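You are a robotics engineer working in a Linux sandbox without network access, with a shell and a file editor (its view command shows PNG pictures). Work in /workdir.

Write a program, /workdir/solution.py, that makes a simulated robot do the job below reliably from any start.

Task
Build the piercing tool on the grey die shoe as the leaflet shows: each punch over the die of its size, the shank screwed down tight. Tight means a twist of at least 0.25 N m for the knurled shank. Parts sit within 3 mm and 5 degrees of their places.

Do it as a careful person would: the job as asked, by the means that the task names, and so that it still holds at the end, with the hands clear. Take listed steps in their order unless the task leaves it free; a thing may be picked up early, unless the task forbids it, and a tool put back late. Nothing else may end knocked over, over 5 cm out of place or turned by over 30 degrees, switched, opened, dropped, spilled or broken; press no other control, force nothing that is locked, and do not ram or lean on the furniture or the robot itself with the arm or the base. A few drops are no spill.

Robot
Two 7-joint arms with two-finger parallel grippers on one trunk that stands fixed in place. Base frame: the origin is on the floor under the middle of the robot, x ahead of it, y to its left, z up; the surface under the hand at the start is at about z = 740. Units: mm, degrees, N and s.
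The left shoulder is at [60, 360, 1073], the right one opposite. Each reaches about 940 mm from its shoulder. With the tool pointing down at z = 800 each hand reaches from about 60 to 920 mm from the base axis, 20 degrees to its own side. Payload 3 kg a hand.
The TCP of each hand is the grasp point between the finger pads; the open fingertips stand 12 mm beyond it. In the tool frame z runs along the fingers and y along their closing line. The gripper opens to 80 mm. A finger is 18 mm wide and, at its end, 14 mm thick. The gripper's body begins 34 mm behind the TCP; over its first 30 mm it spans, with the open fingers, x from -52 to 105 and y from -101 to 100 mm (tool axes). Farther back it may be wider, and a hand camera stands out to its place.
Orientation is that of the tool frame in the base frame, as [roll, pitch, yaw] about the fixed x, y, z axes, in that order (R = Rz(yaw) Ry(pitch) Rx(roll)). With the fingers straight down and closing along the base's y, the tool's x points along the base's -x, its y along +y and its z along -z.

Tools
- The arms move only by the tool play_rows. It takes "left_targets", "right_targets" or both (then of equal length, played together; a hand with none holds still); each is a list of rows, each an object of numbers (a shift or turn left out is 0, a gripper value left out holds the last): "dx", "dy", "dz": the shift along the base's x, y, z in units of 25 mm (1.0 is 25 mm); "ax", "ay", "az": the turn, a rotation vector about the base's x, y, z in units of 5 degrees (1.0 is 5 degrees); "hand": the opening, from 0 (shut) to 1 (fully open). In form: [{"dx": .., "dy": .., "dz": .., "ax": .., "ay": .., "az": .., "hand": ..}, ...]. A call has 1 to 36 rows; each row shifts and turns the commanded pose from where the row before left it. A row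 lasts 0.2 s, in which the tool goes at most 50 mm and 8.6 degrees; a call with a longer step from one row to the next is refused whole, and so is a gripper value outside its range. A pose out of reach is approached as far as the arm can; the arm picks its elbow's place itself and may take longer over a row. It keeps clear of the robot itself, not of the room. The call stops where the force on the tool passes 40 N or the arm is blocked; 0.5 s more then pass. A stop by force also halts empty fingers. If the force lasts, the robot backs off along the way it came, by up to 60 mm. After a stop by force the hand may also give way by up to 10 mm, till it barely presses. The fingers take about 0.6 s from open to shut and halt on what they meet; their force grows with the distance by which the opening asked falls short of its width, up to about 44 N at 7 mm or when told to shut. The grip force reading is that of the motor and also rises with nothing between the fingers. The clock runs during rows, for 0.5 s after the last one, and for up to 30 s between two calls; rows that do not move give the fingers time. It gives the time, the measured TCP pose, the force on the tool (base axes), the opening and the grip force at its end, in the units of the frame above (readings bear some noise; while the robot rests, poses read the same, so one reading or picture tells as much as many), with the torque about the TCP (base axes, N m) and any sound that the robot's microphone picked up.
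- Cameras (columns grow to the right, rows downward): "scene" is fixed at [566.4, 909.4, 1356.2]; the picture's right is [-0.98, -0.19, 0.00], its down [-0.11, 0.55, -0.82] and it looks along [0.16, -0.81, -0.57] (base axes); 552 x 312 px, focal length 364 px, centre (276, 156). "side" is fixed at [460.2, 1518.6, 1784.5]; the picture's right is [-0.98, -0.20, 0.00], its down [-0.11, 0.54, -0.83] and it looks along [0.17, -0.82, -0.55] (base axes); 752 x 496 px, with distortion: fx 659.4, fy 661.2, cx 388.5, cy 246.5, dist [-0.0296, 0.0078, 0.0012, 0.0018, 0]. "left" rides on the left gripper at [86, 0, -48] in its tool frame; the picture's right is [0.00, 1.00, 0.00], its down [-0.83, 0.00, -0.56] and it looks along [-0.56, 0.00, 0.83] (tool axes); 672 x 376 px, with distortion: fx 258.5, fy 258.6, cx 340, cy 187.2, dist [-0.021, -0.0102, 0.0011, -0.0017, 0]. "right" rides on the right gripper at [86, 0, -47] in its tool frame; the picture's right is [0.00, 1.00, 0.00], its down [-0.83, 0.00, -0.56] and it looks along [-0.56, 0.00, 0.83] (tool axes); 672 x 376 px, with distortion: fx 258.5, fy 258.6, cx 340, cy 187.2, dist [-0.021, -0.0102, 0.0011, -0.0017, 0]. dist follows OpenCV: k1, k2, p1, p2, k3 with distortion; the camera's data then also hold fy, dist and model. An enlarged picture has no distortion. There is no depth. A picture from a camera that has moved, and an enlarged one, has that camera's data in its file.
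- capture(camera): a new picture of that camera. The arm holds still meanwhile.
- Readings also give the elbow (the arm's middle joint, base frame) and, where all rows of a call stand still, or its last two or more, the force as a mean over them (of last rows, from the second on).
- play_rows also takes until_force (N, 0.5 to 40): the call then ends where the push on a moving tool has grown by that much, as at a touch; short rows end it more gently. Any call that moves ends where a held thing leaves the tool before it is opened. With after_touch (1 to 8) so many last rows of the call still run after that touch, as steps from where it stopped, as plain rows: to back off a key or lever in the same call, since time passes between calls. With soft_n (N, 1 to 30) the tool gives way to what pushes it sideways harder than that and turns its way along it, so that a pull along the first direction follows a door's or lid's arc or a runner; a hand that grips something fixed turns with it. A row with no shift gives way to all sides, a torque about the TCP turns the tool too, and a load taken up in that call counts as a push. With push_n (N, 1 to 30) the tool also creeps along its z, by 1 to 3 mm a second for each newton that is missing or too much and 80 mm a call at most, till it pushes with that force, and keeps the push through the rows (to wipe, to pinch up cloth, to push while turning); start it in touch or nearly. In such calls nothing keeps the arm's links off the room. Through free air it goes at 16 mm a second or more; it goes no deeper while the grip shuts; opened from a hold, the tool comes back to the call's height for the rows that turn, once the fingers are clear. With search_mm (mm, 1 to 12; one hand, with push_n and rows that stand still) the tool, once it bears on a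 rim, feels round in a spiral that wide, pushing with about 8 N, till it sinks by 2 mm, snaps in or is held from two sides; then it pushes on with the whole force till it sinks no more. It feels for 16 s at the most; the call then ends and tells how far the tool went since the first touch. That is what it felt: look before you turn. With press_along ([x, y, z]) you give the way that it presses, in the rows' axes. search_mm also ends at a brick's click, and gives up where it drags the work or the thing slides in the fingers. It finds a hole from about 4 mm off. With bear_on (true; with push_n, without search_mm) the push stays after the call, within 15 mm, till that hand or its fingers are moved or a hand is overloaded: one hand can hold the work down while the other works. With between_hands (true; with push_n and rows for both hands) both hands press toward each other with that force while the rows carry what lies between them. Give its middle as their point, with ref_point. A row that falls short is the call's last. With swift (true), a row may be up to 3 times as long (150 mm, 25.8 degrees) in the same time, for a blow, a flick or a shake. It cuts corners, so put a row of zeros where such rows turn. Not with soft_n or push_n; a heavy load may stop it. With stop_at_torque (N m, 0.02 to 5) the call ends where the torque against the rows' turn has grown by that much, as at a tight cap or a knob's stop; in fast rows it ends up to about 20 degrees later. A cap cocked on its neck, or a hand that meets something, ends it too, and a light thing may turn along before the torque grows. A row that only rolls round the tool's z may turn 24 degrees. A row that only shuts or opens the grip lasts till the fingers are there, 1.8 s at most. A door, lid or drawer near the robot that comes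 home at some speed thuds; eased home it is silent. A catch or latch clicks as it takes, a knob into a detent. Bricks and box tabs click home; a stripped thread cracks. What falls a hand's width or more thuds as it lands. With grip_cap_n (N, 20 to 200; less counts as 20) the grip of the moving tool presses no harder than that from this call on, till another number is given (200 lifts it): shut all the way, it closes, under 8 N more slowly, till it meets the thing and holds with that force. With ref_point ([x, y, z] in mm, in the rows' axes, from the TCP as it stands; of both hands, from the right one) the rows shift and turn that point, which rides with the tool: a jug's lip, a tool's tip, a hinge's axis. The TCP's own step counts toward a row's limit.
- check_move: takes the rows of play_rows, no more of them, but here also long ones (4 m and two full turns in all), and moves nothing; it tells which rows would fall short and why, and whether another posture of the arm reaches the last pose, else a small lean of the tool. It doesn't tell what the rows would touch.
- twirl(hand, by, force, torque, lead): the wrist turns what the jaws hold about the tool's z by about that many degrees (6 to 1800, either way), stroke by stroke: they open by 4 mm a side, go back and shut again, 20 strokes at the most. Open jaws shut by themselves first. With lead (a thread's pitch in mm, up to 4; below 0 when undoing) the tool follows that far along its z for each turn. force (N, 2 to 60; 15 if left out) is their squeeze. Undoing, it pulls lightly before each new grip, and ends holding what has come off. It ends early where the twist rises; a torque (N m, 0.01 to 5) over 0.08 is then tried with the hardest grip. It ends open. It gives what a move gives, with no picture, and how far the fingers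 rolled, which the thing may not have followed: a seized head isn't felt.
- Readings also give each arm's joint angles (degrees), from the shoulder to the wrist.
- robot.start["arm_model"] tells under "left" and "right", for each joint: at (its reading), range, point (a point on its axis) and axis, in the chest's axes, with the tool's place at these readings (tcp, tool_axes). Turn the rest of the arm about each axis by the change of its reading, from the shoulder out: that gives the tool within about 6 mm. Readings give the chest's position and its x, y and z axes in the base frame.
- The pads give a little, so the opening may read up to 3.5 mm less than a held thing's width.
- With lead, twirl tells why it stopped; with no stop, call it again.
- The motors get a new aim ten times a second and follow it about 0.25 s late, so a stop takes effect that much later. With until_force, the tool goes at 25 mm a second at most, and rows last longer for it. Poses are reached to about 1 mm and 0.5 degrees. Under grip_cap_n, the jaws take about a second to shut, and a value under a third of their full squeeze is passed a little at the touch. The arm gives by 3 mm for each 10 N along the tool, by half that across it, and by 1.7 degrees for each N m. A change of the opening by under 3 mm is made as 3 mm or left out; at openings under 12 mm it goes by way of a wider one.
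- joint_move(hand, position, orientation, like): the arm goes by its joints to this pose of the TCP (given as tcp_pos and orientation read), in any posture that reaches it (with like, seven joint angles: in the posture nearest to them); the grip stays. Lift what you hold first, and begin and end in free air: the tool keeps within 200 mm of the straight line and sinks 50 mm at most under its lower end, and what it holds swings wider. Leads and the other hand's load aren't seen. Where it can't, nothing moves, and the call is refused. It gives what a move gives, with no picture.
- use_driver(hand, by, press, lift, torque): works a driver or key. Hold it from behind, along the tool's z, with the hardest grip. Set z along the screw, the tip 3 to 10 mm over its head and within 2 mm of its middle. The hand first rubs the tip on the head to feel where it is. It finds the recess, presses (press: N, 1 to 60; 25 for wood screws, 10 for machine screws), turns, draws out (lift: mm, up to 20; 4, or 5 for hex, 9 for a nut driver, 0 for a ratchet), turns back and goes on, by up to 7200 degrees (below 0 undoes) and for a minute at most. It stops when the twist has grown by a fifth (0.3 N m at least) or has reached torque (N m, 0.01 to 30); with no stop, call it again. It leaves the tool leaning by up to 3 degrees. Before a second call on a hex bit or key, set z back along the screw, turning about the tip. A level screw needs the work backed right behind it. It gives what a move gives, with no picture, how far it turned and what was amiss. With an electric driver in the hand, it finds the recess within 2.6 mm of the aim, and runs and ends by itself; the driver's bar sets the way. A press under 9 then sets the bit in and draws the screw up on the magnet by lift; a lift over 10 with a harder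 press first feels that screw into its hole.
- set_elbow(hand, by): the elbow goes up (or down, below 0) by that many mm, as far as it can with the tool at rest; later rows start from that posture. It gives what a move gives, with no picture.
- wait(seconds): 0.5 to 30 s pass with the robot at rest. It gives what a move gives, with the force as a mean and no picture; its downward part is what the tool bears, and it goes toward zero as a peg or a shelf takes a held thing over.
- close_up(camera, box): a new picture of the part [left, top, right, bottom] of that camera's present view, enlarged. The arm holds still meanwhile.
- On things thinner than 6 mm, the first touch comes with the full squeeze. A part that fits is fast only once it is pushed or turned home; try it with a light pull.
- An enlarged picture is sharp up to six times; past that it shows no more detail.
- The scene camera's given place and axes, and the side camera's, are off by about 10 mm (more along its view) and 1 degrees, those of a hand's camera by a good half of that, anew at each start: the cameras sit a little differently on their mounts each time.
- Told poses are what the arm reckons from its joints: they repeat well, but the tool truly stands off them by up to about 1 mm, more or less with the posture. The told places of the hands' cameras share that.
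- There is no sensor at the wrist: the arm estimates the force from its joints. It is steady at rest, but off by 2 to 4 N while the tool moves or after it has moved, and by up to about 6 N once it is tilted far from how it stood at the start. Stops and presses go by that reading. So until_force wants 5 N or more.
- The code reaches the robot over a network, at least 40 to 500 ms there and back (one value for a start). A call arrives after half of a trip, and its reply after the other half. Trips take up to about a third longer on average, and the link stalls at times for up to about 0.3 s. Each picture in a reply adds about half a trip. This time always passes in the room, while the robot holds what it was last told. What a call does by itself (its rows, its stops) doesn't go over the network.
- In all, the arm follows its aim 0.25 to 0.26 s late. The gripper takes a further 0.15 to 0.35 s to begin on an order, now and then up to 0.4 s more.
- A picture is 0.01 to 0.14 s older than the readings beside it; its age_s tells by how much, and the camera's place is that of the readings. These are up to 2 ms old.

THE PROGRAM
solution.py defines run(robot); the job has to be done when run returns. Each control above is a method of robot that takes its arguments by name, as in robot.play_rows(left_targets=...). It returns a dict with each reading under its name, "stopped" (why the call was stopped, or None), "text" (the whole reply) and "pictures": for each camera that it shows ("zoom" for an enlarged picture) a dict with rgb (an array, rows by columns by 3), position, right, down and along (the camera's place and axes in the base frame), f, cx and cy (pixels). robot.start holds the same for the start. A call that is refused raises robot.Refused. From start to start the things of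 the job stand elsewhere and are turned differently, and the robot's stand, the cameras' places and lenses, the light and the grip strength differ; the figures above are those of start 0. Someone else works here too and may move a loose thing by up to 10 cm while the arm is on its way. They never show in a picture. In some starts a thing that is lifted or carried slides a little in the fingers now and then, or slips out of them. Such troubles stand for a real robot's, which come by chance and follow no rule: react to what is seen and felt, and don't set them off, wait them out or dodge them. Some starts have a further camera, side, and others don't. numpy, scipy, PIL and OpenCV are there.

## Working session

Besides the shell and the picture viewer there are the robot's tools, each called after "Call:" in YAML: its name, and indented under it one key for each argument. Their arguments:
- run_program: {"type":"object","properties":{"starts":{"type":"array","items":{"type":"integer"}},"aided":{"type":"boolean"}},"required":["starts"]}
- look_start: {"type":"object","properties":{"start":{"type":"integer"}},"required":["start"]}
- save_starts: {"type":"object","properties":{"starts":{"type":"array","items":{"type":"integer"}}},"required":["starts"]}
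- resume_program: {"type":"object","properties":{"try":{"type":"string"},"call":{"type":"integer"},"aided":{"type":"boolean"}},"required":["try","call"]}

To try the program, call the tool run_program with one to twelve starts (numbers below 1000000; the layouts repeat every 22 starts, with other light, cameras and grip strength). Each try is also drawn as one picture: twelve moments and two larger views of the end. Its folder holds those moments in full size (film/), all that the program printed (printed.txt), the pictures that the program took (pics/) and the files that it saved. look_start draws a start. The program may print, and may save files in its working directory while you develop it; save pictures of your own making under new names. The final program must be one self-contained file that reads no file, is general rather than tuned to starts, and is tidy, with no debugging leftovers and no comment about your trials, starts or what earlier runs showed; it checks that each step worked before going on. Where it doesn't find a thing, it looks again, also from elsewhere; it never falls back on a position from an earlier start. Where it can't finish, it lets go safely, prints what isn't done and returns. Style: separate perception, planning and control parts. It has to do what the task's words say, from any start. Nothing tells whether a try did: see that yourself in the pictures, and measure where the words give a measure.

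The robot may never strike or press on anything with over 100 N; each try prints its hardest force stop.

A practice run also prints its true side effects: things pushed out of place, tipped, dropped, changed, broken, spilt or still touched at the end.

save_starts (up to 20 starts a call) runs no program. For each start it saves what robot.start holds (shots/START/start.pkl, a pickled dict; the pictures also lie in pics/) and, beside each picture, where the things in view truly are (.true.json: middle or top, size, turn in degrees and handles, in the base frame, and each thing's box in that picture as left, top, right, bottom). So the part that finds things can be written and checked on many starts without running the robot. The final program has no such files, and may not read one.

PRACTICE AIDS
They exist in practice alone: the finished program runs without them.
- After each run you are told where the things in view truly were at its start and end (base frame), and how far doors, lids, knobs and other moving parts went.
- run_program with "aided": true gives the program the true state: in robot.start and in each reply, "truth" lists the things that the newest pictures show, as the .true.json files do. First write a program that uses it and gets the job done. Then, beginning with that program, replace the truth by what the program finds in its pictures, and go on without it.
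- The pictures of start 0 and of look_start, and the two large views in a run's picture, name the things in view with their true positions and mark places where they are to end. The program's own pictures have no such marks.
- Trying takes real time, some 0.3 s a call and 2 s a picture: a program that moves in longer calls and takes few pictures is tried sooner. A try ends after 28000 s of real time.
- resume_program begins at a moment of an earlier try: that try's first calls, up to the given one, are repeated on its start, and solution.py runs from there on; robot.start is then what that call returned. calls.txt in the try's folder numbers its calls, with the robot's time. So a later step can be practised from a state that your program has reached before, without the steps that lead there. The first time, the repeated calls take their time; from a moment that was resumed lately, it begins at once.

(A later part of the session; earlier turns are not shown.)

```bash
cd /workdir && ls && wc -l src/*.py && cat dev/build.sh && cat src/g_task.py
```

```text
dev
pics
runs
shots
solution.py
src
src_v1
src_v2
src_v3
src_v4
start0
v
  287 src/a_geometry.py
  205 src/b_parts.py
  247 src/c_vision.py
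  388 src/d_finding.py
  318 src/e_planning.py
  160 src/f_control.py
  431 src/g_task.py
 2036 total
#!/bin/bash
# dev/build.sh [d]  -> solution.py (d = with development logging)
cd /workdir; cat src/*.py > solution.py; [ "$1" = d ] && cat dev/debug.py >> solution.py; python3 -c "import ast;ast.parse(open('solution.py').read())"; wc -l solution.py
dev/check.sh
# ----------------------------------------------------------------------------------------------
# The job
# ----------------------------------------------------------------------------------------------

ATTEMPTS, MOST_MOVES = 8, 6
LOOKOUTS = [("left", (640, 280, 1020)), ("right", (640, -150, 1020)), ("left", (700, 100, 1000)),
            ("right", (660, -330, 1000)), ("left", (660, 470, 1000))]
PARKING = (680, 520, 1000)
FAR_VIEWS = [(40, 0, 210), (-60, 0, 210), (-170, 0, 210), (0, 0, 330), (-150, 25, 230), (-185, 40, 220)]
NEAR_VIEWS = [(-180, 35, 130), (-150, 42, 130), (-180, 0, 110), (0, 0, 110)]


def side_of(point):
    return "left" if point[1] > 0 else "right"


def lookouts_round(point):
    """The lookouts from which to search for something that went missing at this point, nearest first."""
    x, y, _ = point
    nearby = [(side_of(point), place) for place in ((np.clip(x - 110, 580, 700), y, 1000), (570, y, 1040))]
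    return nearby + sorted(LOOKOUTS, key=lambda lookout: abs(lookout[1][1] - y))


@dataclass
class Hold:
    """A part in a hand."""
    arm: Arm
    thing: Thing
    width: float
    pose: np.ndarray    # in the tool's frame
    home: Berth

    @property
    def kind(self):
        return self.thing.kind

    @property
    def firm(self):
        return self.arm.grips(self.width)

    def over(self, berth):
        """The height of the part over its place in the berth."""
        return (self.arm.pose @ self.pose)[2, 3] - berth.pose[2, 3]


class Job:
    def __init__(self, robot):
        link = Link(robot)
        self.arms = {side: Arm(link, side) for side in ("left", "right")}
        self.eyes = {arm: Eye(robot, arm) for arm in self.arms.values()}
        self.bench = Bench()
        self.sightings = []
        self.to_do = ["find the things", *(f"fit the {step.kind.name}" for step in LEAFLET), "tighten the shank"]

    def build(self):
        self.persist(self.survey)
        for step in LEAFLET:
            self.persist(self.fit, step)
        self.persist(self.tighten)

    def persist(self, action, *arguments):
        for attempt in range(1, ATTEMPTS + 1):
            try:
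                action(*arguments)
                self.to_do.pop(0)
                return
            except Trouble as trouble:
                if attempt == ATTEMPTS:
                    raise
                print(f"Trying again to {self.to_do[0]}: {trouble}.")

    # Getting about

    def go(self, arm, target, opening=None, load=()):
        """Takes a hand over all things to the target, once the other hand is out of the way."""
        for other in self.arms.values():
            if other is not arm:
                self.park(other)
        arm.travel(target, self.bench.skyline() + 22, opening, load)

    def park(self, arm):
        place = np.multiply(PARKING, [1, arm.reach.sign, 1])
        if np.linalg.norm(arm.pose[:3, 3] - place) > 20:
            arm.travel(arm.reach.stance(place, 0, 0), self.bench.skyline() + 60)

    def look_out(self, side, position):
        """Takes a camera to a lookout and gives its eye."""
        eye = self.eyes[self.arms[side]]
        self.go(eye.arm, frame(position, attitude(0, 0)), FULL_OPENING)
        eye.wood = wood_tone(eye.wide())
        return eye

    def look_across(self, eye, shape, pose, earlier, margin):
        """A close picture of the shape at this pose, from a side other than that of the earlier ones."""
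        tool = other_viewpoint(eye, shape, pose, [view.eye for view in earlier], self.bench)
        if tool is not None:
            self.go(eye.arm, tool, FULL_OPENING)
        return eye.close(shape, pose, margin)

    # Finding things

    def survey(self):
        """Finds the shoe, learns the cameras' mounts from it and finds the parts."""
        self.find_shoe()
        for views in (FAR_VIEWS, NEAR_VIEWS):
            for eye in self.eyes.values():
                self.sight_shoe(eye, views)
            self.bench.forget_loose_parts()
            self.search()

    def find_shoe(self):
        for side, position in LOOKOUTS:
            eye = self.look_out(side, position)
            if any(self.note_shoe(eye, rough) for rough in spot(eye.wide(), SHOE, TABLE_HEIGHT)):
                return
        raise Trouble("the die shoe is nowhere to be seen")

    def note_shoe(self, eye, rough):
        """Takes a picture of the shoe and lets it improve the shoe's pose and the cameras' mounts."""
        first = all(sighting.side != eye.side for sighting in self.sightings)
        view = eye.close(SHOE.shape, rough, 30 if first else 14)
        others = self.bench.screens(but=self.bench.shoe)
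        match = fit_either_way(view, SHOE, rough, 24 if first else 10, others, lift=6)
        if match.score < SHOE.sure:
            return False
        self.sightings.append(sighting_of(eye.side, view, match))
        self.bench.shoe.pose, mounts = calibrate(self.sightings)
        for each in self.eyes.values():
            each.mount = mounts[each.side]
        return True

    def sight_shoe(self, eye, views):
        shoe = self.bench.shoe
        for view in views:
            for tool in viewpoints(eye, apply(shoe.pose, [0, 0, SHOE.shape.height]), [view], self.bench):
                self.go(eye.arm, tool, FULL_OPENING)
                self.note_shoe(eye, shoe.pose)

    def search(self):
        """Looks from one place after another till every thing has been seen; doubtful ones count last."""
        for strictness, (side, position) in itertools.product((1.22, 1.04), LOOKOUTS):
            if self.bench.unseen():
                look_round(self.look_out(side, position), self.bench, strictness)

    def recover(self, thing):
        """Looks for a part that has been moved or has fallen, first where it went missing."""
        pose = self.look_in_hole(thing) if self.bench.in_hole(thing.former) else None
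        best = Match(pose, 0.55 * thing.kind.sure if pose is None else 1.0)
        for side, position in lookouts_round(thing.trace):
            if best.score < 0.9 * thing.kind.sure:
                best = self.look_about(self.look_out(side, position), thing, best)
        if best.pose is not None:
            thing.pose = come_to_rest(thing.kind, best.pose, self.bench.level)

    def look_in_hole(self, thing):
        eye, views = self.eyes[self.arms[side_of(thing.former[:3, 3])]], []
        while len(views) < 2:
            views.append(self.look_across(eye, thing.kind.shape, raised(thing.former, 20), views, 30))
        return find_in_hole(views, thing.kind, thing.former, self.bench.screens())

    def look_about(self, eye, thing, best):
        """The best match so far, or a better one that shows from here and from another side."""
        for lead in leads_to(eye, self.bench, thing)[:3]:
            if lead.score > 1.15 * best.score:
                view = self.look_across(eye, thing.kind.shape, lead.matches[0].pose, [lead.view], 30)
                if np.linalg.norm(view.eye - lead.view.eye) > 50:
                    best = best_of([best, follow_lead(view, thing.kind, lead, self.bench)])
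        return best

    def at_hand(self, kind):
        """The loose parts of this kind."""
        things = [thing for thing in self.bench.parts if thing.kind is kind and not thing.fitted]
        if any(thing in self.bench.unseen() for thing in things):
            self.bench.forget_loose_parts()
            self.search()
        for thing in things:
            if thing.pose is None and thing.former is not None:
                self.recover(thing)
        things = [thing for thing in things if thing.pose is not None]
        if not things:
            raise Trouble(f"the {kind.name} is nowhere to be seen")
        return things

    # Fitting a part

    def fit(self, step):
        berth = self.bench.berth(step)
        hold = self.deliver(step.kind, berth)
        hold.thing.pose = berth.pose
        if not self.seats(hold.arm, hold.thing, berth):
            hold.thing.leave()
            raise Trouble(f"the {step.kind.name} does not sit in its place")
        hold.thing.fitted = True

    def deliver(self, kind, berth):
        """Fetches a part of this kind and lets go of it in the berth; a fallen one is righted first."""
        for _ in range(MOST_MOVES):
            things = self.at_hand(kind)
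            move = plan_next_move(self.arms.values(), things, berth, self.bench)
            if move.arm is None:
                things[0].leave()
                raise Trouble(f"no hand can take the {kind.name}")
            hold = self.take(move)
            self.carry(hold, move.berth)
            if move.berth is berth:
                return hold
            hold.thing.pose = rocked(kind, move.berth.pose)
            hold.arm.rise(hold.arm.height + 40)
        raise Trouble(f"the {kind.name} cannot be righted")

    def take(self, move):
        arm, thing, kind = move.arm, move.thing, move.thing.kind
        eye, others = self.eyes[arm], self.bench.screens(but=thing)
        thing.pose = move.grip.pose
        above = span_of(kind.shape, thing.pose)[1] + finger_drop(move.tool) + 10 - move.tool[2, 3]
        self.go(arm, raised(move.tool, above), move.opening)
        pose = look_again(eye, thing, 6, others)
        if pose is None:
            thing.leave()
            raise Trouble(f"the {kind.name} is not where it was")
        tool = pose @ inverse(thing.pose) @ move.tool
        thing.pose = pose
        try:
            arm.settle(raised(tool, above), within=0.6)
            arm.move(tool, pace=5, until_force=14)
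            arm.settle(tool, within=0.5)
            arm.grip(move.grip.width)
            if not arm.grips(move.grip.width):
                raise Trouble(f"the jaws did not close on the {kind.name}")
        except Trouble:
            thing.leave()
            arm.set_jaws(move.opening)
            arm.rise(tool[2, 3] + above)
            raise
        seen = look_again(eye, thing, 2, others)
        held = inverse(arm.pose) @ pose if seen is None else inverse(eye.tool) @ seen
        hold = Hold(arm, thing, move.grip.width, held, self.bench.home(thing))
        thing.leave()
        return hold

    def carry(self, hold, berth):
        """Lifts the part and puts it in the berth, or else back where it came from."""
        try:
            hold.arm.rise(hold.arm.height + 26, pace=7)
            self.place(hold, berth)
        except Trouble:
            if hold.firm:
                self.put_back(hold)
            hold.thing.trace = hold.arm.pose[:3, 3]
            raise

    def put_back(self, hold):
        try:
            self.place(hold, hold.home)
            hold.thing.pose = hold.home.pose
        except Trouble:
            if hold.firm:
                hold.arm.lower(hold.arm.pose, hold.arm.height - self.bench.level)
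                hold.arm.set_jaws(hold.width + RELEASE)
        hold.arm.rise(hold.arm.height + 40)

    def place(self, hold, berth):
        """Puts the part in the berth. One that was lifted lying may have sagged in the jaws unseen."""
        for attempts_left, sag in ((2, 0), (1, 3.5), (0, -3.5)):
            try:
                self.bring(hold, berth, 0 if stands(hold.home.pose) else sag)
                self.insert(hold, berth)
                return
            except Trouble as trouble:
                if not attempts_left or not hold.firm:
                    raise
                print(f"Aiming again: {trouble}.")
                hold.arm.rise(hold.arm.height + berth.depth + 9 - hold.over(berth), pace=7)

    def bring(self, hold, berth, sag):
        """Carries the part to just over its berth, allowing for a foot that has sagged by that much."""
        arm, kind = hold.arm, hold.kind
        for _ in range(3):
            _, planned = plan_placing(arm.reach, kind, hold.width, hold.pose, berth, self.bench, self.bench.obstacles())
            if planned is None:
                raise Trouble(f"the {kind.name} cannot be brought to its place as it is held")
            self.go(arm, raised(planned, berth.depth + 12), load=[apply(hold.pose, kind.shape.hull)])
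            goal = planned @ hold.pose
            self.check_hold(hold)
            tool = goal @ inverse(hold.pose)
            if max(gap_between(tool, planned)) < 5:
                break
        if berth.guide is not None:
            tool = shifted(tool, offset_of_mouth(self.eyes[arm], berth, hold, self.bench))
        arm.settle(shifted(tool, (berth.depth + 2.5) * UP + sag * np.cross(UP, tool[:3, 1])))

    def check_hold(self, hold):
        """Checks that the part is still in the hand, and notes how it sits there now."""
        if not hold.firm:
            raise Trouble(f"the {hold.kind.name} slipped out of the fingers")
        view = self.eyes[hold.arm].close(hold.kind.shape, hold.arm.pose @ hold.pose, 14)
        match = fit_held(view, hold.kind, hold.pose)
        if match.score > hold.kind.sure:
            hold.pose = inverse(view.tool) @ match.pose

    def insert(self, hold, berth):
        """Takes the part in as far as the fingers can, and lets go."""
        arm, kind = hold.arm, hold.kind
        seated = raised(arm.pose, -hold.over(berth))
        lowest = lowest_hold(berth, seated)[2, 3] - seated[2, 3]
        on_rim = berth.depth - 1.2 if berth.depth > 5 else berth.depth + 2
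        force = light = max(6.0, arm.reading("ft_force")[2] + 5)
        arm.push(light)
        if berth.depth and hold.over(berth) > on_rim:
            arm.feel_for_hole(light + 2, 3)
        if berth.depth and hold.over(berth) > on_rim:
            raise Trouble(f"the {kind.name} does not find its way in")
        while berth.depth and hold.over(berth) > lowest + 1.2 and force < kind.force + light:
            before = hold.over(berth)
            if before > lowest + 12:
                straight = frame(berth.mouth, seated[:3, :3]) @ frame(-apply(inverse(arm.pose), berth.mouth))
                arm.lower(straight, before - lowest - 3)
            arm.push(force)
            force += 6 * (before - hold.over(berth) < 3)
        if berth.depth > 5 and not berth.pressed and hold.over(berth) > 0.4 * berth.depth:
            raise Trouble(f"the {kind.name} is stuck on its way in")
        if berth.screw:
            arm.screw_on(berth.screw, light)
        arm.push(1)
        arm.set_jaws(hold.width + RELEASE)

    def seats(self, arm, thing, berth):
        """Presses the part home where it needs that, and tells whether it is seen to sit in its berth."""
        stance = arm.pose
        if berth.pressed and not any(self.press(arm, stance, thing) < 1.5 for _ in range(4)):
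            return False
        if self.sits(arm, thing, berth):
            return True
        if thing.kind is SPRING or berth.pressed or berth.screw:
            return False
        return self.press(arm, stance, thing) < 1.5 and self.sits(arm, thing, berth)

    def press(self, arm, stance, thing):
        """Presses the part to its pose with the shut fingertips; tells how far it stands too high."""
        tilt = tilt_of(stance)
        tool = frame(apply(thing.pose, [0, 0, thing.kind.shape.height]),
                     attitude(heading_of(stance), tilt * (abs(tilt) > 5)))
        tool = tool @ frame(-lowest_edge(tool))
        arm.rise(max(tool[2, 3] + 24, arm.height + 10))
        if gap_between(arm.pose, tool)[1] > 15:
            self.go(arm, raised(tool, 30))
        arm.move(raised(tool, 22), opening=0)
        arm.settle(raised(tool, 17), within=0.6)
        for force in range(10, int(thing.kind.force) + 1, 10):
            arm.push(force, arm.height - tool[2, 3])
            if arm.height < tool[2, 3] + 0.6:
                break
        if arm.height > tool[2, 3] + 4:
            arm.feel_for_hole(10, 3)
            arm.push(thing.kind.force)
        proud = arm.height - tool[2, 3]
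        arm.push(1)
        return proud

    def sits(self, arm, thing, berth):
        """Rises and looks whether the part sits at its pose, if need be from other sides too."""
        kind, eye, views = thing.kind, self.eyes[arm], []
        arm.rise(max(span_of(kind.shape, thing.pose)[1] + 50, berth.mouth[2] + 30), pace=15)
        arm.set_jaws(min(FULL_OPENING, kind.width + 36))
        while len(views) < 3:
            views.append(self.look_across(eye, kind.shape, thing.pose, views, 10) if views
                         else eye.close(kind.shape, thing.pose, 10))
            match = fit_resting(views[-1], kind, thing.pose, 3, self.bench.screens(but=thing))
            shift, spin = gap_between(match.pose, thing.pose)
            if match.score > kind.sure and shift < 3 and (spin < 4 or kind.shape.round):
                return True
        return False

    # Tightening the shank

    def tighten(self):
        """Runs the shank nearly down by its spigot, feels how far down it is and wrings it by its knurl."""
        shank = next(thing for thing in self.bench.parts if thing.kind is SHANK)
        seat = Berth(raised(self.bench.berth(LEAFLET[-1]).pose, -THREAD_TRAVEL))
        point = apply(shank.pose, [0, 0, SHANK.grip])
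        arm = max(self.arms.values(), key=lambda arm: arm.reach.spare(arm.reach.stance(point, 0, 0)))
        proud = shank.pose[2, 3] - seat.pose[2, 3]
        if proud > THREAD_PITCH:
            wound_back = TWISTS.mean() + arm.reach.sign * LONGEST_STROKE / 2
            self.reach_round(arm, shank, arm.reach.stance(point, wound_back, 0), SHANK.width)
            arm.run_down(SHANK.width, proud / THREAD_PITCH * 360 - LEAFLET[-1].screw - WRING_STROKE / 5)
            shank.pose = seat.pose
            proud = self.press(arm, frame(point, attitude(heading_of(arm.pose), 0)), shank)
            shank.pose = raised(seat.pose, np.clip(proud, 0, THREAD_TRAVEL))
        if proud > THREAD_PITCH:
            raise Trouble(f"the shank stands {proud:.1f} mm too high")
        tools = [seat.pose @ frame([0, 0, KNURL_GRIP], attitude(heading + WRING_STROKE / 2, 0))
                 for heading in (0, 180)]
        self.reach_round(arm, shank, min(tools, key=arm.reach.strain), KNURL_WIDTH)
        torque = arm.wring(KNURL_WIDTH, 2 * TIGHT)
        if torque < 1.5 * TIGHT:
            raise Trouble(f"the shank took only {torque:.2f} N m")
        shank.pose = seat.pose
        if not self.sits(arm, shank, seat):
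            raise Trouble("the shank is not seen screwed down")
        print(f"The shank is tightened with {torque:.2f} N m.")

    def reach_round(self, arm, shank, tool, width):
        """Puts the open jaws round the shank where it is that wide."""
        above = span_of(SHANK.shape, shank.pose)[1] + FINGERTIP + 10 - tool[2, 3]
        self.go(arm, raised(tool, above), width + 14)
        pose = look_again(self.eyes[arm], shank, 3, self.bench.screens(but=shank))
        if pose is None:
            raise Trouble("the shank is not seen in its hole")
        tool = shifted(tool, (pose - shank.pose)[:3, 3])
        arm.settle(raised(tool, above))
        arm.move(tool, pace=5, until_force=14)
        arm.settle(tool)

    def clear(self):
        for arm in self.arms.values():
            try:
                self.park(arm)
            except Trouble as trouble:
                print(f"The {arm.side} hand is not parked: {trouble}.")


def run(robot):
    job = Job(robot)
    try:
        job.build()
    except Trouble as trouble:
        print(f"Stopped: {trouble}. Not done: {', '.join(job.to_do)}.")
    else:
        print("The piercing tool is built and its shank is tight.")
    job.clear()
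```

```bash
cd /workdir && cat src/f_control.py
```

```text
# ----------------------------------------------------------------------------------------------
# Control: moving an arm and its jaws
# ----------------------------------------------------------------------------------------------

STILL = {"dx": 0.0}
MOST_ROWS = 36
LONGEST_STROKE, WRING_STROKE = 272, 80


class Link:
    """Passes orders to the robot and keeps its newest readings."""

    def __init__(self, robot):
        self.robot, self.readings = robot, robot.start

    def order(self, control, **arguments):
        try:
            self.readings = getattr(self.robot, control)(**arguments)
        except self.robot.Refused as refusal:
            raise Trouble(f"the robot refused an order: {refusal}") from refusal
        return self.readings


def row_between(start, end):
    shift = (end[:3, 3] - start[:3, 3]) / 25
    spin = turn_vector(end[:3, :3] @ start[:3, :3].T) / 5
    return dict(zip(("dx", "dy", "dz", "ax", "ay", "az"), map(float, (*shift, *spin))))


class Arm:
    def __init__(self, link, side):
        self.link, self.side = link, side
        self.reach = Reach(link.readings, side)

    def reading(self, name):
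        return np.array(self.link.readings[f"{self.side}_{name}"], float)

    @property
    def pose(self):
        rotation = Rotation.from_euler("xyz", self.reading("orientation"), degrees=True)
        return frame(self.reading("tcp_pos"), rotation.as_matrix())

    @property
    def height(self):
        return self.reading("tcp_pos")[2]

    @property
    def width(self):
        return float(self.reading("grip_width"))

    def play(self, rows, **options):
        return self.link.order("play_rows", **{f"{self.side}_targets": rows}, **options)

    def rows_to(self, targets, pace):
        poses = [self.pose]
        for target in targets:
            if max(gap_between(poses[-1], target)) > 0.05:
                poses += self.reach.path(poses[-1], target, pace) + [target]
        return list(map(row_between, poses, poses[1:])) or [dict(STILL)]

    def move(self, *targets, pace=35, opening=None, **options):
        """Goes straight from target to target; it is trouble if the arm is stopped or falls short."""
        rows = self.rows_to(targets, pace)
        if opening is not None:
            rows[0]["hand"] = opening / FULL_OPENING
        for first in range(0, len(rows), MOST_ROWS):
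            reply = self.play(rows[first:first + MOST_ROWS], **options)
            if reply["stopped"]:
                raise Trouble(f"the {self.side} arm was stopped: {reply['stopped']}")
        shift, spin = gap_between(self.pose, targets[-1])
        if shift > 6 or spin > 4:
            raise Trouble(f"the {self.side} arm fell short by {shift:.0f} mm and {spin:.0f} degrees")

    def travel(self, target, floor, opening=None, load=()):
        """Goes up, across with the hand and its load above that height, and down to the target."""
        ceiling = floor + max(hang(self.pose, load), hang(target, load))
        up, over = (raised(pose, max(0, ceiling - pose[2, 3])) for pose in (self.pose, target))
        self.move(up, over, target, opening=opening)

    def rise(self, to, pace=10):
        """Goes straight up to that height of the TCP."""
        if to > self.height:
            self.move(raised(self.pose, to - self.height), pace=pace)

    def settle(self, target, within=0.35):
        for _ in range(4):
            shift, spin = gap_between(self.pose, target)
            if shift < 2 * within and spin < within and np.linalg.norm((self.pose - target)[:2, 3]) < within:
                break
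            self.move(target, pace=10)

    def lower(self, start, distance):
        """Goes straight down from that pose, by the distance or till it meets something."""
        self.play(self.rows_to([start, raised(start, -distance)], pace=5)[:MOST_ROWS], until_force=8)

    def set_jaws(self, opening):
        for _ in range(3):
            self.play([{"hand": min(opening / FULL_OPENING, 1.0)}, STILL, STILL])
            if self.width > opening - 3.5:
                break

    def grip(self, width):
        """Shuts the jaws on a thing of that width, with a halt just before they meet it."""
        for _ in range(3):
            near = [{"hand": (width + 2.5) / FULL_OPENING}, STILL] if self.width > width + 6 else []
            if not self.play(near + [{"hand": 0.0}] + [STILL] * 5)["stopped"]:
                break

    def grips(self, width):
        return abs(self.width - width + 0.6) < 2.5 and self.reading("grip_force") > 10

    def bear_down(self, rows, force):
        """Plays the rows while the hand pushes down with that force and gives way sideways."""
        return self.play(rows, push_n=float(np.clip(force, 1, 30)), press_along=[0, 0, -1], soft_n=2)

    def push(self, force, distance=0.0):
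        """Creeps down by about that distance, till it bears with that force."""
        self.bear_down([STILL] * int(min(MOST_ROWS, 7 + distance / 2.2)), force)

    def feel_for_hole(self, force, within):
        self.play([STILL] * 4, push_n=float(np.clip(force, 1, 30)), press_along=[0, 0, -1], search_mm=within)

    def screw_on(self, angle, force):
        """Turns the hand clockwise about the vertical while it bears down with that force."""
        count = math.ceil(angle / 5)
        self.bear_down([{"az": -angle / count / 5}] * count, force)

    def rows_to_roll(self, angle):
        count = math.ceil(abs(angle) / 20)
        return [row_between(self.pose, spun(self.pose, angle / count))] * count + [STILL]

    def run_down(self, width, angle):
        """Screws in what stands between the jaws by that angle, in as few strokes as the wrist allows."""
        start, opening, count = self.pose, self.width, math.ceil(angle / LONGEST_STROKE)
        stroke = angle / count
        for turned in np.arange(count) * stroke:
            if turned:
                self.move(spun(raised(start, -turned / 360 * THREAD_PITCH), stroke))
                self.play(self.rows_to_roll(-stroke))
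            self.grip(width)
            stopped = not self.grips(width) or self.bear_down(self.rows_to_roll(stroke), 3)["stopped"]
            self.set_jaws(opening)
            if stopped:
                break

    def wring(self, width, torque):
        """Grips, turns clockwise bit by bit up to that torque and lets go; gives the torque reached."""
        opening, turned = self.width, 0
        self.grip(width)
        moments = [self.reading("moment")[2]]
        while turned < WRING_STROKE and np.mean(moments[-2:]) - moments[0] < torque:
            step = 5 if moments[-1] - moments[0] < torque / 3 else 2
            self.play([{"az": -step / 10}] * 2 + [STILL] * 3)
            moments.append(self.reading("moment")[2])
            turned += step
        self.set_jaws(opening)
        unloaded = (moments[0] + self.reading("moment")[2]) / 2
        return np.convolve(moments, [0.5, 0.5], "valid").max() - unloaded
```

```bash
cd /workdir && cat dev/debug.py && cat dev/check.sh && ls runs | tail -20 && grep -n "M " runs/045_start57/log.txt | tail -30
```

```text
# ---- development logging
import hashlib, pickle, copy, sys, builtins
_F = open('log.txt', 'w')
def print(*a):
    builtins.print(*a, file=_F); _F.flush()
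    if not (isinstance(a[0], str) and '#' in a[0][:9]): builtins.print(*a)
np.set_printoptions(suppress=True, linewidth=200, precision=2)
LOG = []; DBG = {}
def _t(): return f"{DBG['link'].readings['time']:6.1f} #{DBG['n']}"
def _wrap(owner, name, after):
    if not (name in owner if isinstance(owner, dict) else hasattr(owner, name)): return
    old = getattr(owner, name) if not isinstance(owner, dict) else owner[name]
    def new(*a, **k):
        r = old(*a, **k); after(r, *a, **k); return r
    if isinstance(owner, dict): owner[name] = new
    else: setattr(owner, name, new)
def _st(arm): 
    T = arm.pose
    return f"{arm.side[0]} {T[:3,3]} h{heading_of(T):.0f} t{math.degrees(math.asin(T[2,0])):.1f} r{math.degrees(math.asin(T[2,1])):.1f} F{arm.reading('ft_force')} w{arm.width}"
def _truth(kind, pose):
    key = kind.name.split()[-2:] if 'spring' not in kind.name else ['spring']
    c = apply(pose, [0, 0, kind.shape.height / 2])
    ts = [t for t in DBG.get('truth', []) if all(k in t['name'] for k in kind.name.split()[-3:])]
    if not ts: return ''
    t = min(ts, key=lambda t: np.linalg.norm(c - t['centre']))
    return f" err{c - t['centre']} tilt{t['tilt']}"
def _rec(tag, view, kind, rough, m, others):
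    v = copy.copy(view); v._slopes = {}; v._heeded = 1.0; h = hashlib.md5(view.rgb.tobytes()).hexdigest(); v.rgb = None
    LOG.append(dict(tag=tag, n=DBG['n'], md5=h, view=v.__dict__ | {'screens': [(b.pose, [(type(s).__name__, s.__dict__) for s in b.solids]) for b in view.screens]},
                    kind=kind.name, rough=rough, pose=m.pose, score=m.score, truth=DBG.get('truth'),
                    others=[(b.pose, [(type(s).__name__, s.__dict__) for s in b.solids]) for b in others]))
    print(_t(), f"  {tag} {kind.name} {m.score:.2f} n{m.count} {m.pose[:3,3]} d{m.pose[:3,3]-rough[:3,3]} y{yaw_of(m.pose):.1f} l{lean_of(m.pose):.1f}" + _truth(kind, m.pose))
_wrap(globals(), 'fit_resting', lambda r, view, kind, rough, reach, others=(), *a, **k: _rec('fit', view, kind, rough, r, others))
_wrap(globals(), 'fit_upright', lambda r, view, kind, rough, reach, others=(), *a, **k: _rec('fit', view, kind, rough, r, others))
_wrap(globals(), 'face_likeness', lambda r, *a: print(_t(), f'     tint {r:.2f}'))
for _name in DEBUG_FITS if 'DEBUG_FITS' in globals() else []: pass
if 'find_guide' in globals(): _wrap(globals(), 'find_guide', lambda r, view, thing, others: _rec('guide', view, thing.kind, thing.pose, r, others))
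if 'fit_held' in globals(): _wrap(globals(), 'fit_held', lambda r, view, kind, held, *a, **k: _rec('held', view, kind, view.tool @ held, r, []))
_wrap(globals(), 'calibrate', lambda r, s: print(_t(), '  cal', r[0][:3, 3], f'{yaw_of(r[0]):.2f}', *[np.r_[m[:3, 3], turn_vector(m[:3, :3])] for m in r[1].values()]))
_wrap(globals(), 'plan_next_move', lambda g, arms, things, berth, bench: g.arm and print(_t(), f"PLAN {g.thing.kind.name} {g.arm.side} cost {g.cost:.0f} twist {g.arm.reach.twist(g.tool):.0f} tilt {tilt_of(g.tool):.0f} at {g.tool[:3,3]} w{g.grip.width} lean {lean_of(g.thing.pose):.0f}", '' if g.berth is berth else f"STOPOVER {g.berth.pose[:3,3]} lean {lean_of(g.berth.pose):.0f}"))
def _m(kind, m): return f"{m.score:.2f} {middle_of(kind.shape, m.pose)} b{bearing_of(m.pose):.0f} l{lean_of(m.pose):.0f}"
def _hue(*a): return ''
_wrap(globals(), 'lead_in', lambda r, view, kind, *a: (print(_t(), '  lead', [_m(kind, m) + _hue(view, kind, m) for m in r.matches[:2]]), [_rec('lead', view, kind, m.pose, m, []) for m in r.matches[:1]]))
_wrap(globals(), 'follow_lead', lambda r, view, kind, lead, *a: (print(_t(), f'  follow apart {angle_between(view.eye - r.pose[:3,3], lead.view.eye - r.pose[:3,3]):.0f}', _m(kind, r), _hue(view, kind, r)), _rec('follow', view, kind, lead.matches[0].pose, r, [])))
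_wrap(globals(), 'find_in_hole', lambda r, views, kind, pose, others: (print(_t(), '  in hole', None if r is None else r[:3, 3] - pose[:3, 3]), [_rec('hole', v, kind, pose, refine([v], kind.shape, pose if r is None else r, doubt_of([1.5, 1.5, 3], [1.5] * 3), others), others) for v in views]))
_wrap(Job, 'recover', lambda r, job, thing: print(_t(), 'RECOVER', thing.kind.name, None if thing.pose is None else _m(thing.kind, Match(thing.pose, 0)) + _truth(thing.kind, thing.pose)))
_wrap(Arm, 'push', lambda r, arm, force, *a, **k: print(_t(), f'  push {force:.0f}', _st(arm)))
_wrap(Arm, 'feel_for_hole', lambda r, arm, *a: print(_t(), '  FEEL', _st(arm), arm.link.readings['stopped']))
_wrap(Arm, 'settle', lambda r, arm, target, **k: print(_t(), '  settle', _st(arm), 'off', arm.pose[:3, 3] - target[:3, 3]))
_wrap(Arm, 'travel', lambda r, arm, *a, **k: print(_t(), '  travel', _st(arm), arm.reading('joint angles').round().astype(int)))
_wrap(Arm, 'twirl', lambda r, arm, *a, **k: print(_t(), '  twirl', a, _st(arm)))
_wrap(Arm, 'run_down', lambda r, arm, *a: print(_t(), '  run_down', a, _st(arm), arm.reading('joint angles')))
_wrap(Arm, 'wring', lambda r, arm, *a: print(_t(), f'  wring {r:.2f}', _st(arm)))
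_wrap(Arm, 'screw_on', lambda r, arm, *a: print(_t(), f'  screw', _st(arm)))
_wrap(Arm, 'lower', lambda r, arm, *a: print(_t(), '  lower', _st(arm)))
_wrap(Job, 'press', lambda r, *a: print(_t(), f'  proud {r:.1f}'))
_wrap(Job, 'take', lambda r, job, g: print(_t(), '  took', _st(g.arm), 'grip', g.arm.reading('grip_force'), 'held', (r if isinstance(r, np.ndarray) else r.pose)[:3, 3]))
_wrap(Link, '__init__', lambda r, link, robot: DBG.update(link=link))
STATES = {}
_wrap(Job, '__init__', lambda r, job, robot: DBG.update(job=job, start={k: v for k, v in robot.start.items() if k != 'truth'} | {'pictures': {c: {k: v for k, v in p.items() if k != 'rgb'} for c, p in robot.start.get('pictures', {}).items()}}))
_wrap(Arm, 'grip', lambda r, arm, *a: print(_t(), '  grip', _st(arm), arm.reading('grip_force'), 'M', arm.reading('moment')))
def _dump():
    job = DBG.get('job')
    if job is None: return
    b = job.bench
    STATES[DBG['n']] = dict(todo=len(job.to_do), v=2, parts=[(t.pose, t.fitted) for t in b.parts], lost=[(t.former, t.trace) for t in b.parts], shoe=b.shoe.pose, rack=b.rack.pose, holder=b.holder,
                            eyes={e.side: (e.mount, e.wood, e.on_tool) for e in job.eyes.values()})
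class _Spy:
    def __init__(s, robot): s.r = robot; s.start = robot.start; s.Refused = robot.Refused
    def __getattr__(s, name):
        def call(**k):
            _dump(); DBG['n'] += 1; r = getattr(s.r, name)(**k)
            if r.get('truth') is not None and r.get('pictures'): DBG['truth'] = r['truth']
            ex = [l[:200] for l in r['text'].split('\n') if not l.startswith(('left_', 'right_', 'chest', 'time', 'left joints', 'right joints', 'stops so far', 'fingers rolled', 'strokes'))]
            if name == 'play_rows' and any(row.get('az') == -0.2 for rows in k.values() if isinstance(rows, list) for row in rows if isinstance(row, dict)): print(_t(), '     M', r['left_moment'], r['right_moment'], r['left_orientation'][2], r['right_orientation'][2])
            if name == 'twirl': print(_t(), '     rolled', r['fingers rolled'], r.get('strokes'), r['time'], r[k['hand'] + '_tcp_pos'], r[k['hand'] + '_grip_width'])
            if ex and name not in ('capture', 'close_up'): print(_t(), '  !', ex)
            return r
        return call
_run = run
def run(robot):
    DBG['n'] = 0
    try: _run(_Spy(robot))
    finally:
        pickle.dump(LOG, open('log.pkl', 'wb')); pickle.dump((DBG.get('start'), STATES), open('states.pkl', 'wb'))
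        sys.stdout.flush()
#!/bin/bash
# imports solution.py in a scratch directory
mkdir -p /tmp/chk && cd /tmp/chk && python3 -c "
import runpy; g = runpy.run_path('/workdir/solution.py'); assert callable(g['run']); print('imports ok')"
036_start47
037_start47
038_start47
039_start47
040_start47
041_start47
042_start47
043_start47
044_start47
045_start100
045_start55
045_start57
045_start58
045_start59
045_start60
045_start61
045_start62
045_start63
045_start78
046_start58
133: 174.7 #94   grip l [738.1  27.5 760. ] h14 t-0.1 r0.0 F[2.3 2.2 0.3] w20.9 38.0 M [-0.12  0.23  0.  ]
156: 228.7 #127   grip l [648.1  -3.5 759.2] h-32 t-0.2 r-0.4 F[0.8 0.2 2.6] w16.9 38.1 M [0.07 0.09 0.03]
180: 288.5 #159   grip l [819.6 -59.7 824.2] h151 t27.9 r-0.0 F[-1.   1.  -0.1] w16.0 37.7 M [-0.08 -0.01 -0.04]
198: 340.5 #187   grip r [ 820.2 -110.1  824.2] h-162 t22.3 r-0.2 F[-2.2  2.5  0.4] w16.0 38.4 M [-0.16 -0.33  0.02]
216: 380.0 #206   grip l [628.4 312.4 756.3] h-110 t-0.3 r-0.2 F[2.5 3.  0.7] w43.7 38.2 M [-0.03  0.07 -0.09]
232: 421.5 #230   grip l [852.9 412.4 767.5] h4 t0.1 r0.1 F[1.9 0.8 0.4] w27.9 38.0 M [-0.14  0.11  0.01]
248: 462.1 #251   grip l [851.5 230.1 767.2] h-179 t16.1 r0.1 F[-0.8  1.5  1.3] w27.9 38.3 M [-0.06 -0.13  0.01]
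264: 496.9 #271   grip l [784.5 361.6 755.8] h-96 t-0.0 r-0.1 F[0.7 0.5 1.6] w51.7 38.3 M [ 0.02  0.12 -0.01]
281: 538.7 #293   grip r [ 819.4 -210.   811. ] h-169 t28.2 r0.1 F[-0.7  2.4  0.4] w16.0 38.2 M [-0.25 -0.11  0.04]
302: 581.8 #317   grip r [ 819.7 -159.3  810.8] h-165 t37.8 r-0.3 F[-0.7  3.3  2.2] w11.9 38.7 M [-0.34 -0.11  0.01]
324: 642.7 #346   grip l [ 700.  -179.6  789.8] h140 t15.8 r-0.1 F[0.3 0.7 0.1] w24.5 38.0 M [ 0.    0.03 -0.01]
339: 690.4 #373   grip l [789.2 130.6 871.1] h68 t-0.0 r0.2 F[0.7 1.6 0.3] w24.4 38.3 M [-0.08  0.14 -0.11]
340: 704.1 #378   grip l [789.2 131.1 868.5] h69 t0.4 r0.1 F[0.6 0.3 1.1] w24.6 37.9 M [ 0.05 -0.1  -0.05]
341: 717.2 #383   grip l [789.1 130.9 868.8] h69 t-0.1 r0.2 F[ 1.4  1.1 -0.1] w24.4 37.7 M [-0.02  0.03 -0.07]
342: 730.7 #388   grip l [789.  131.  868.1] h69 t0.5 r0.1 F[1.1 1.2 0.7] w24.4 37.8 M [ 0.    0.06 -0.12]
343: 744.3 #393   grip l [789.3 130.1 867.2] h68 t0.0 r0.0 F[ 0.7  1.2 -0.4] w24.4 38.0 M [-0.15  0.05  0.12]
353: 780.3 #411   grip l [789.6 130.3 846.8] h-50 t0.2 r0.2 F[ 0.3  1.1 -0.7] w47.3 37.3 M [ 0.15  0.01 -0.12]
354: 783.8 #414      M [-0.06, 0.22, 0.2] [0.04, -0.11, 0.09] 118.0 165.5
355: 785.5 #415      M [0.14, -0.02, 0.16] [0.03, -0.12, 0.09] 116.4 165.5
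356: 787.2 #416      M [0.0, 0.2, 0.1] [0.03, -0.1, 0.1] 114.5 165.5
357: 788.9 #417      M [0.02, 0.12, 0.13] [0.04, -0.11, 0.09] 112.3 165.5
358: 790.7 #418      M [0.02, 0.13, 0.22] [0.03, -0.11, 0.1] 110.4 165.5
359: 792.4 #419      M [-0.1, -0.03, 0.28] [0.03, -0.12, 0.11] 108.6 165.5
360: 794.1 #420      M [-0.06, -0.14, 0.38] [0.04, -0.12, 0.09] 106.6 165.5
361: 795.9 #421      M [-0.13, 0.16, 0.35] [0.02, -0.11, 0.09] 104.7 165.5
362: 797.6 #422      M [-0.1, 0.1, 0.42] [0.03, -0.11, 0.1] 102.8 165.5
```

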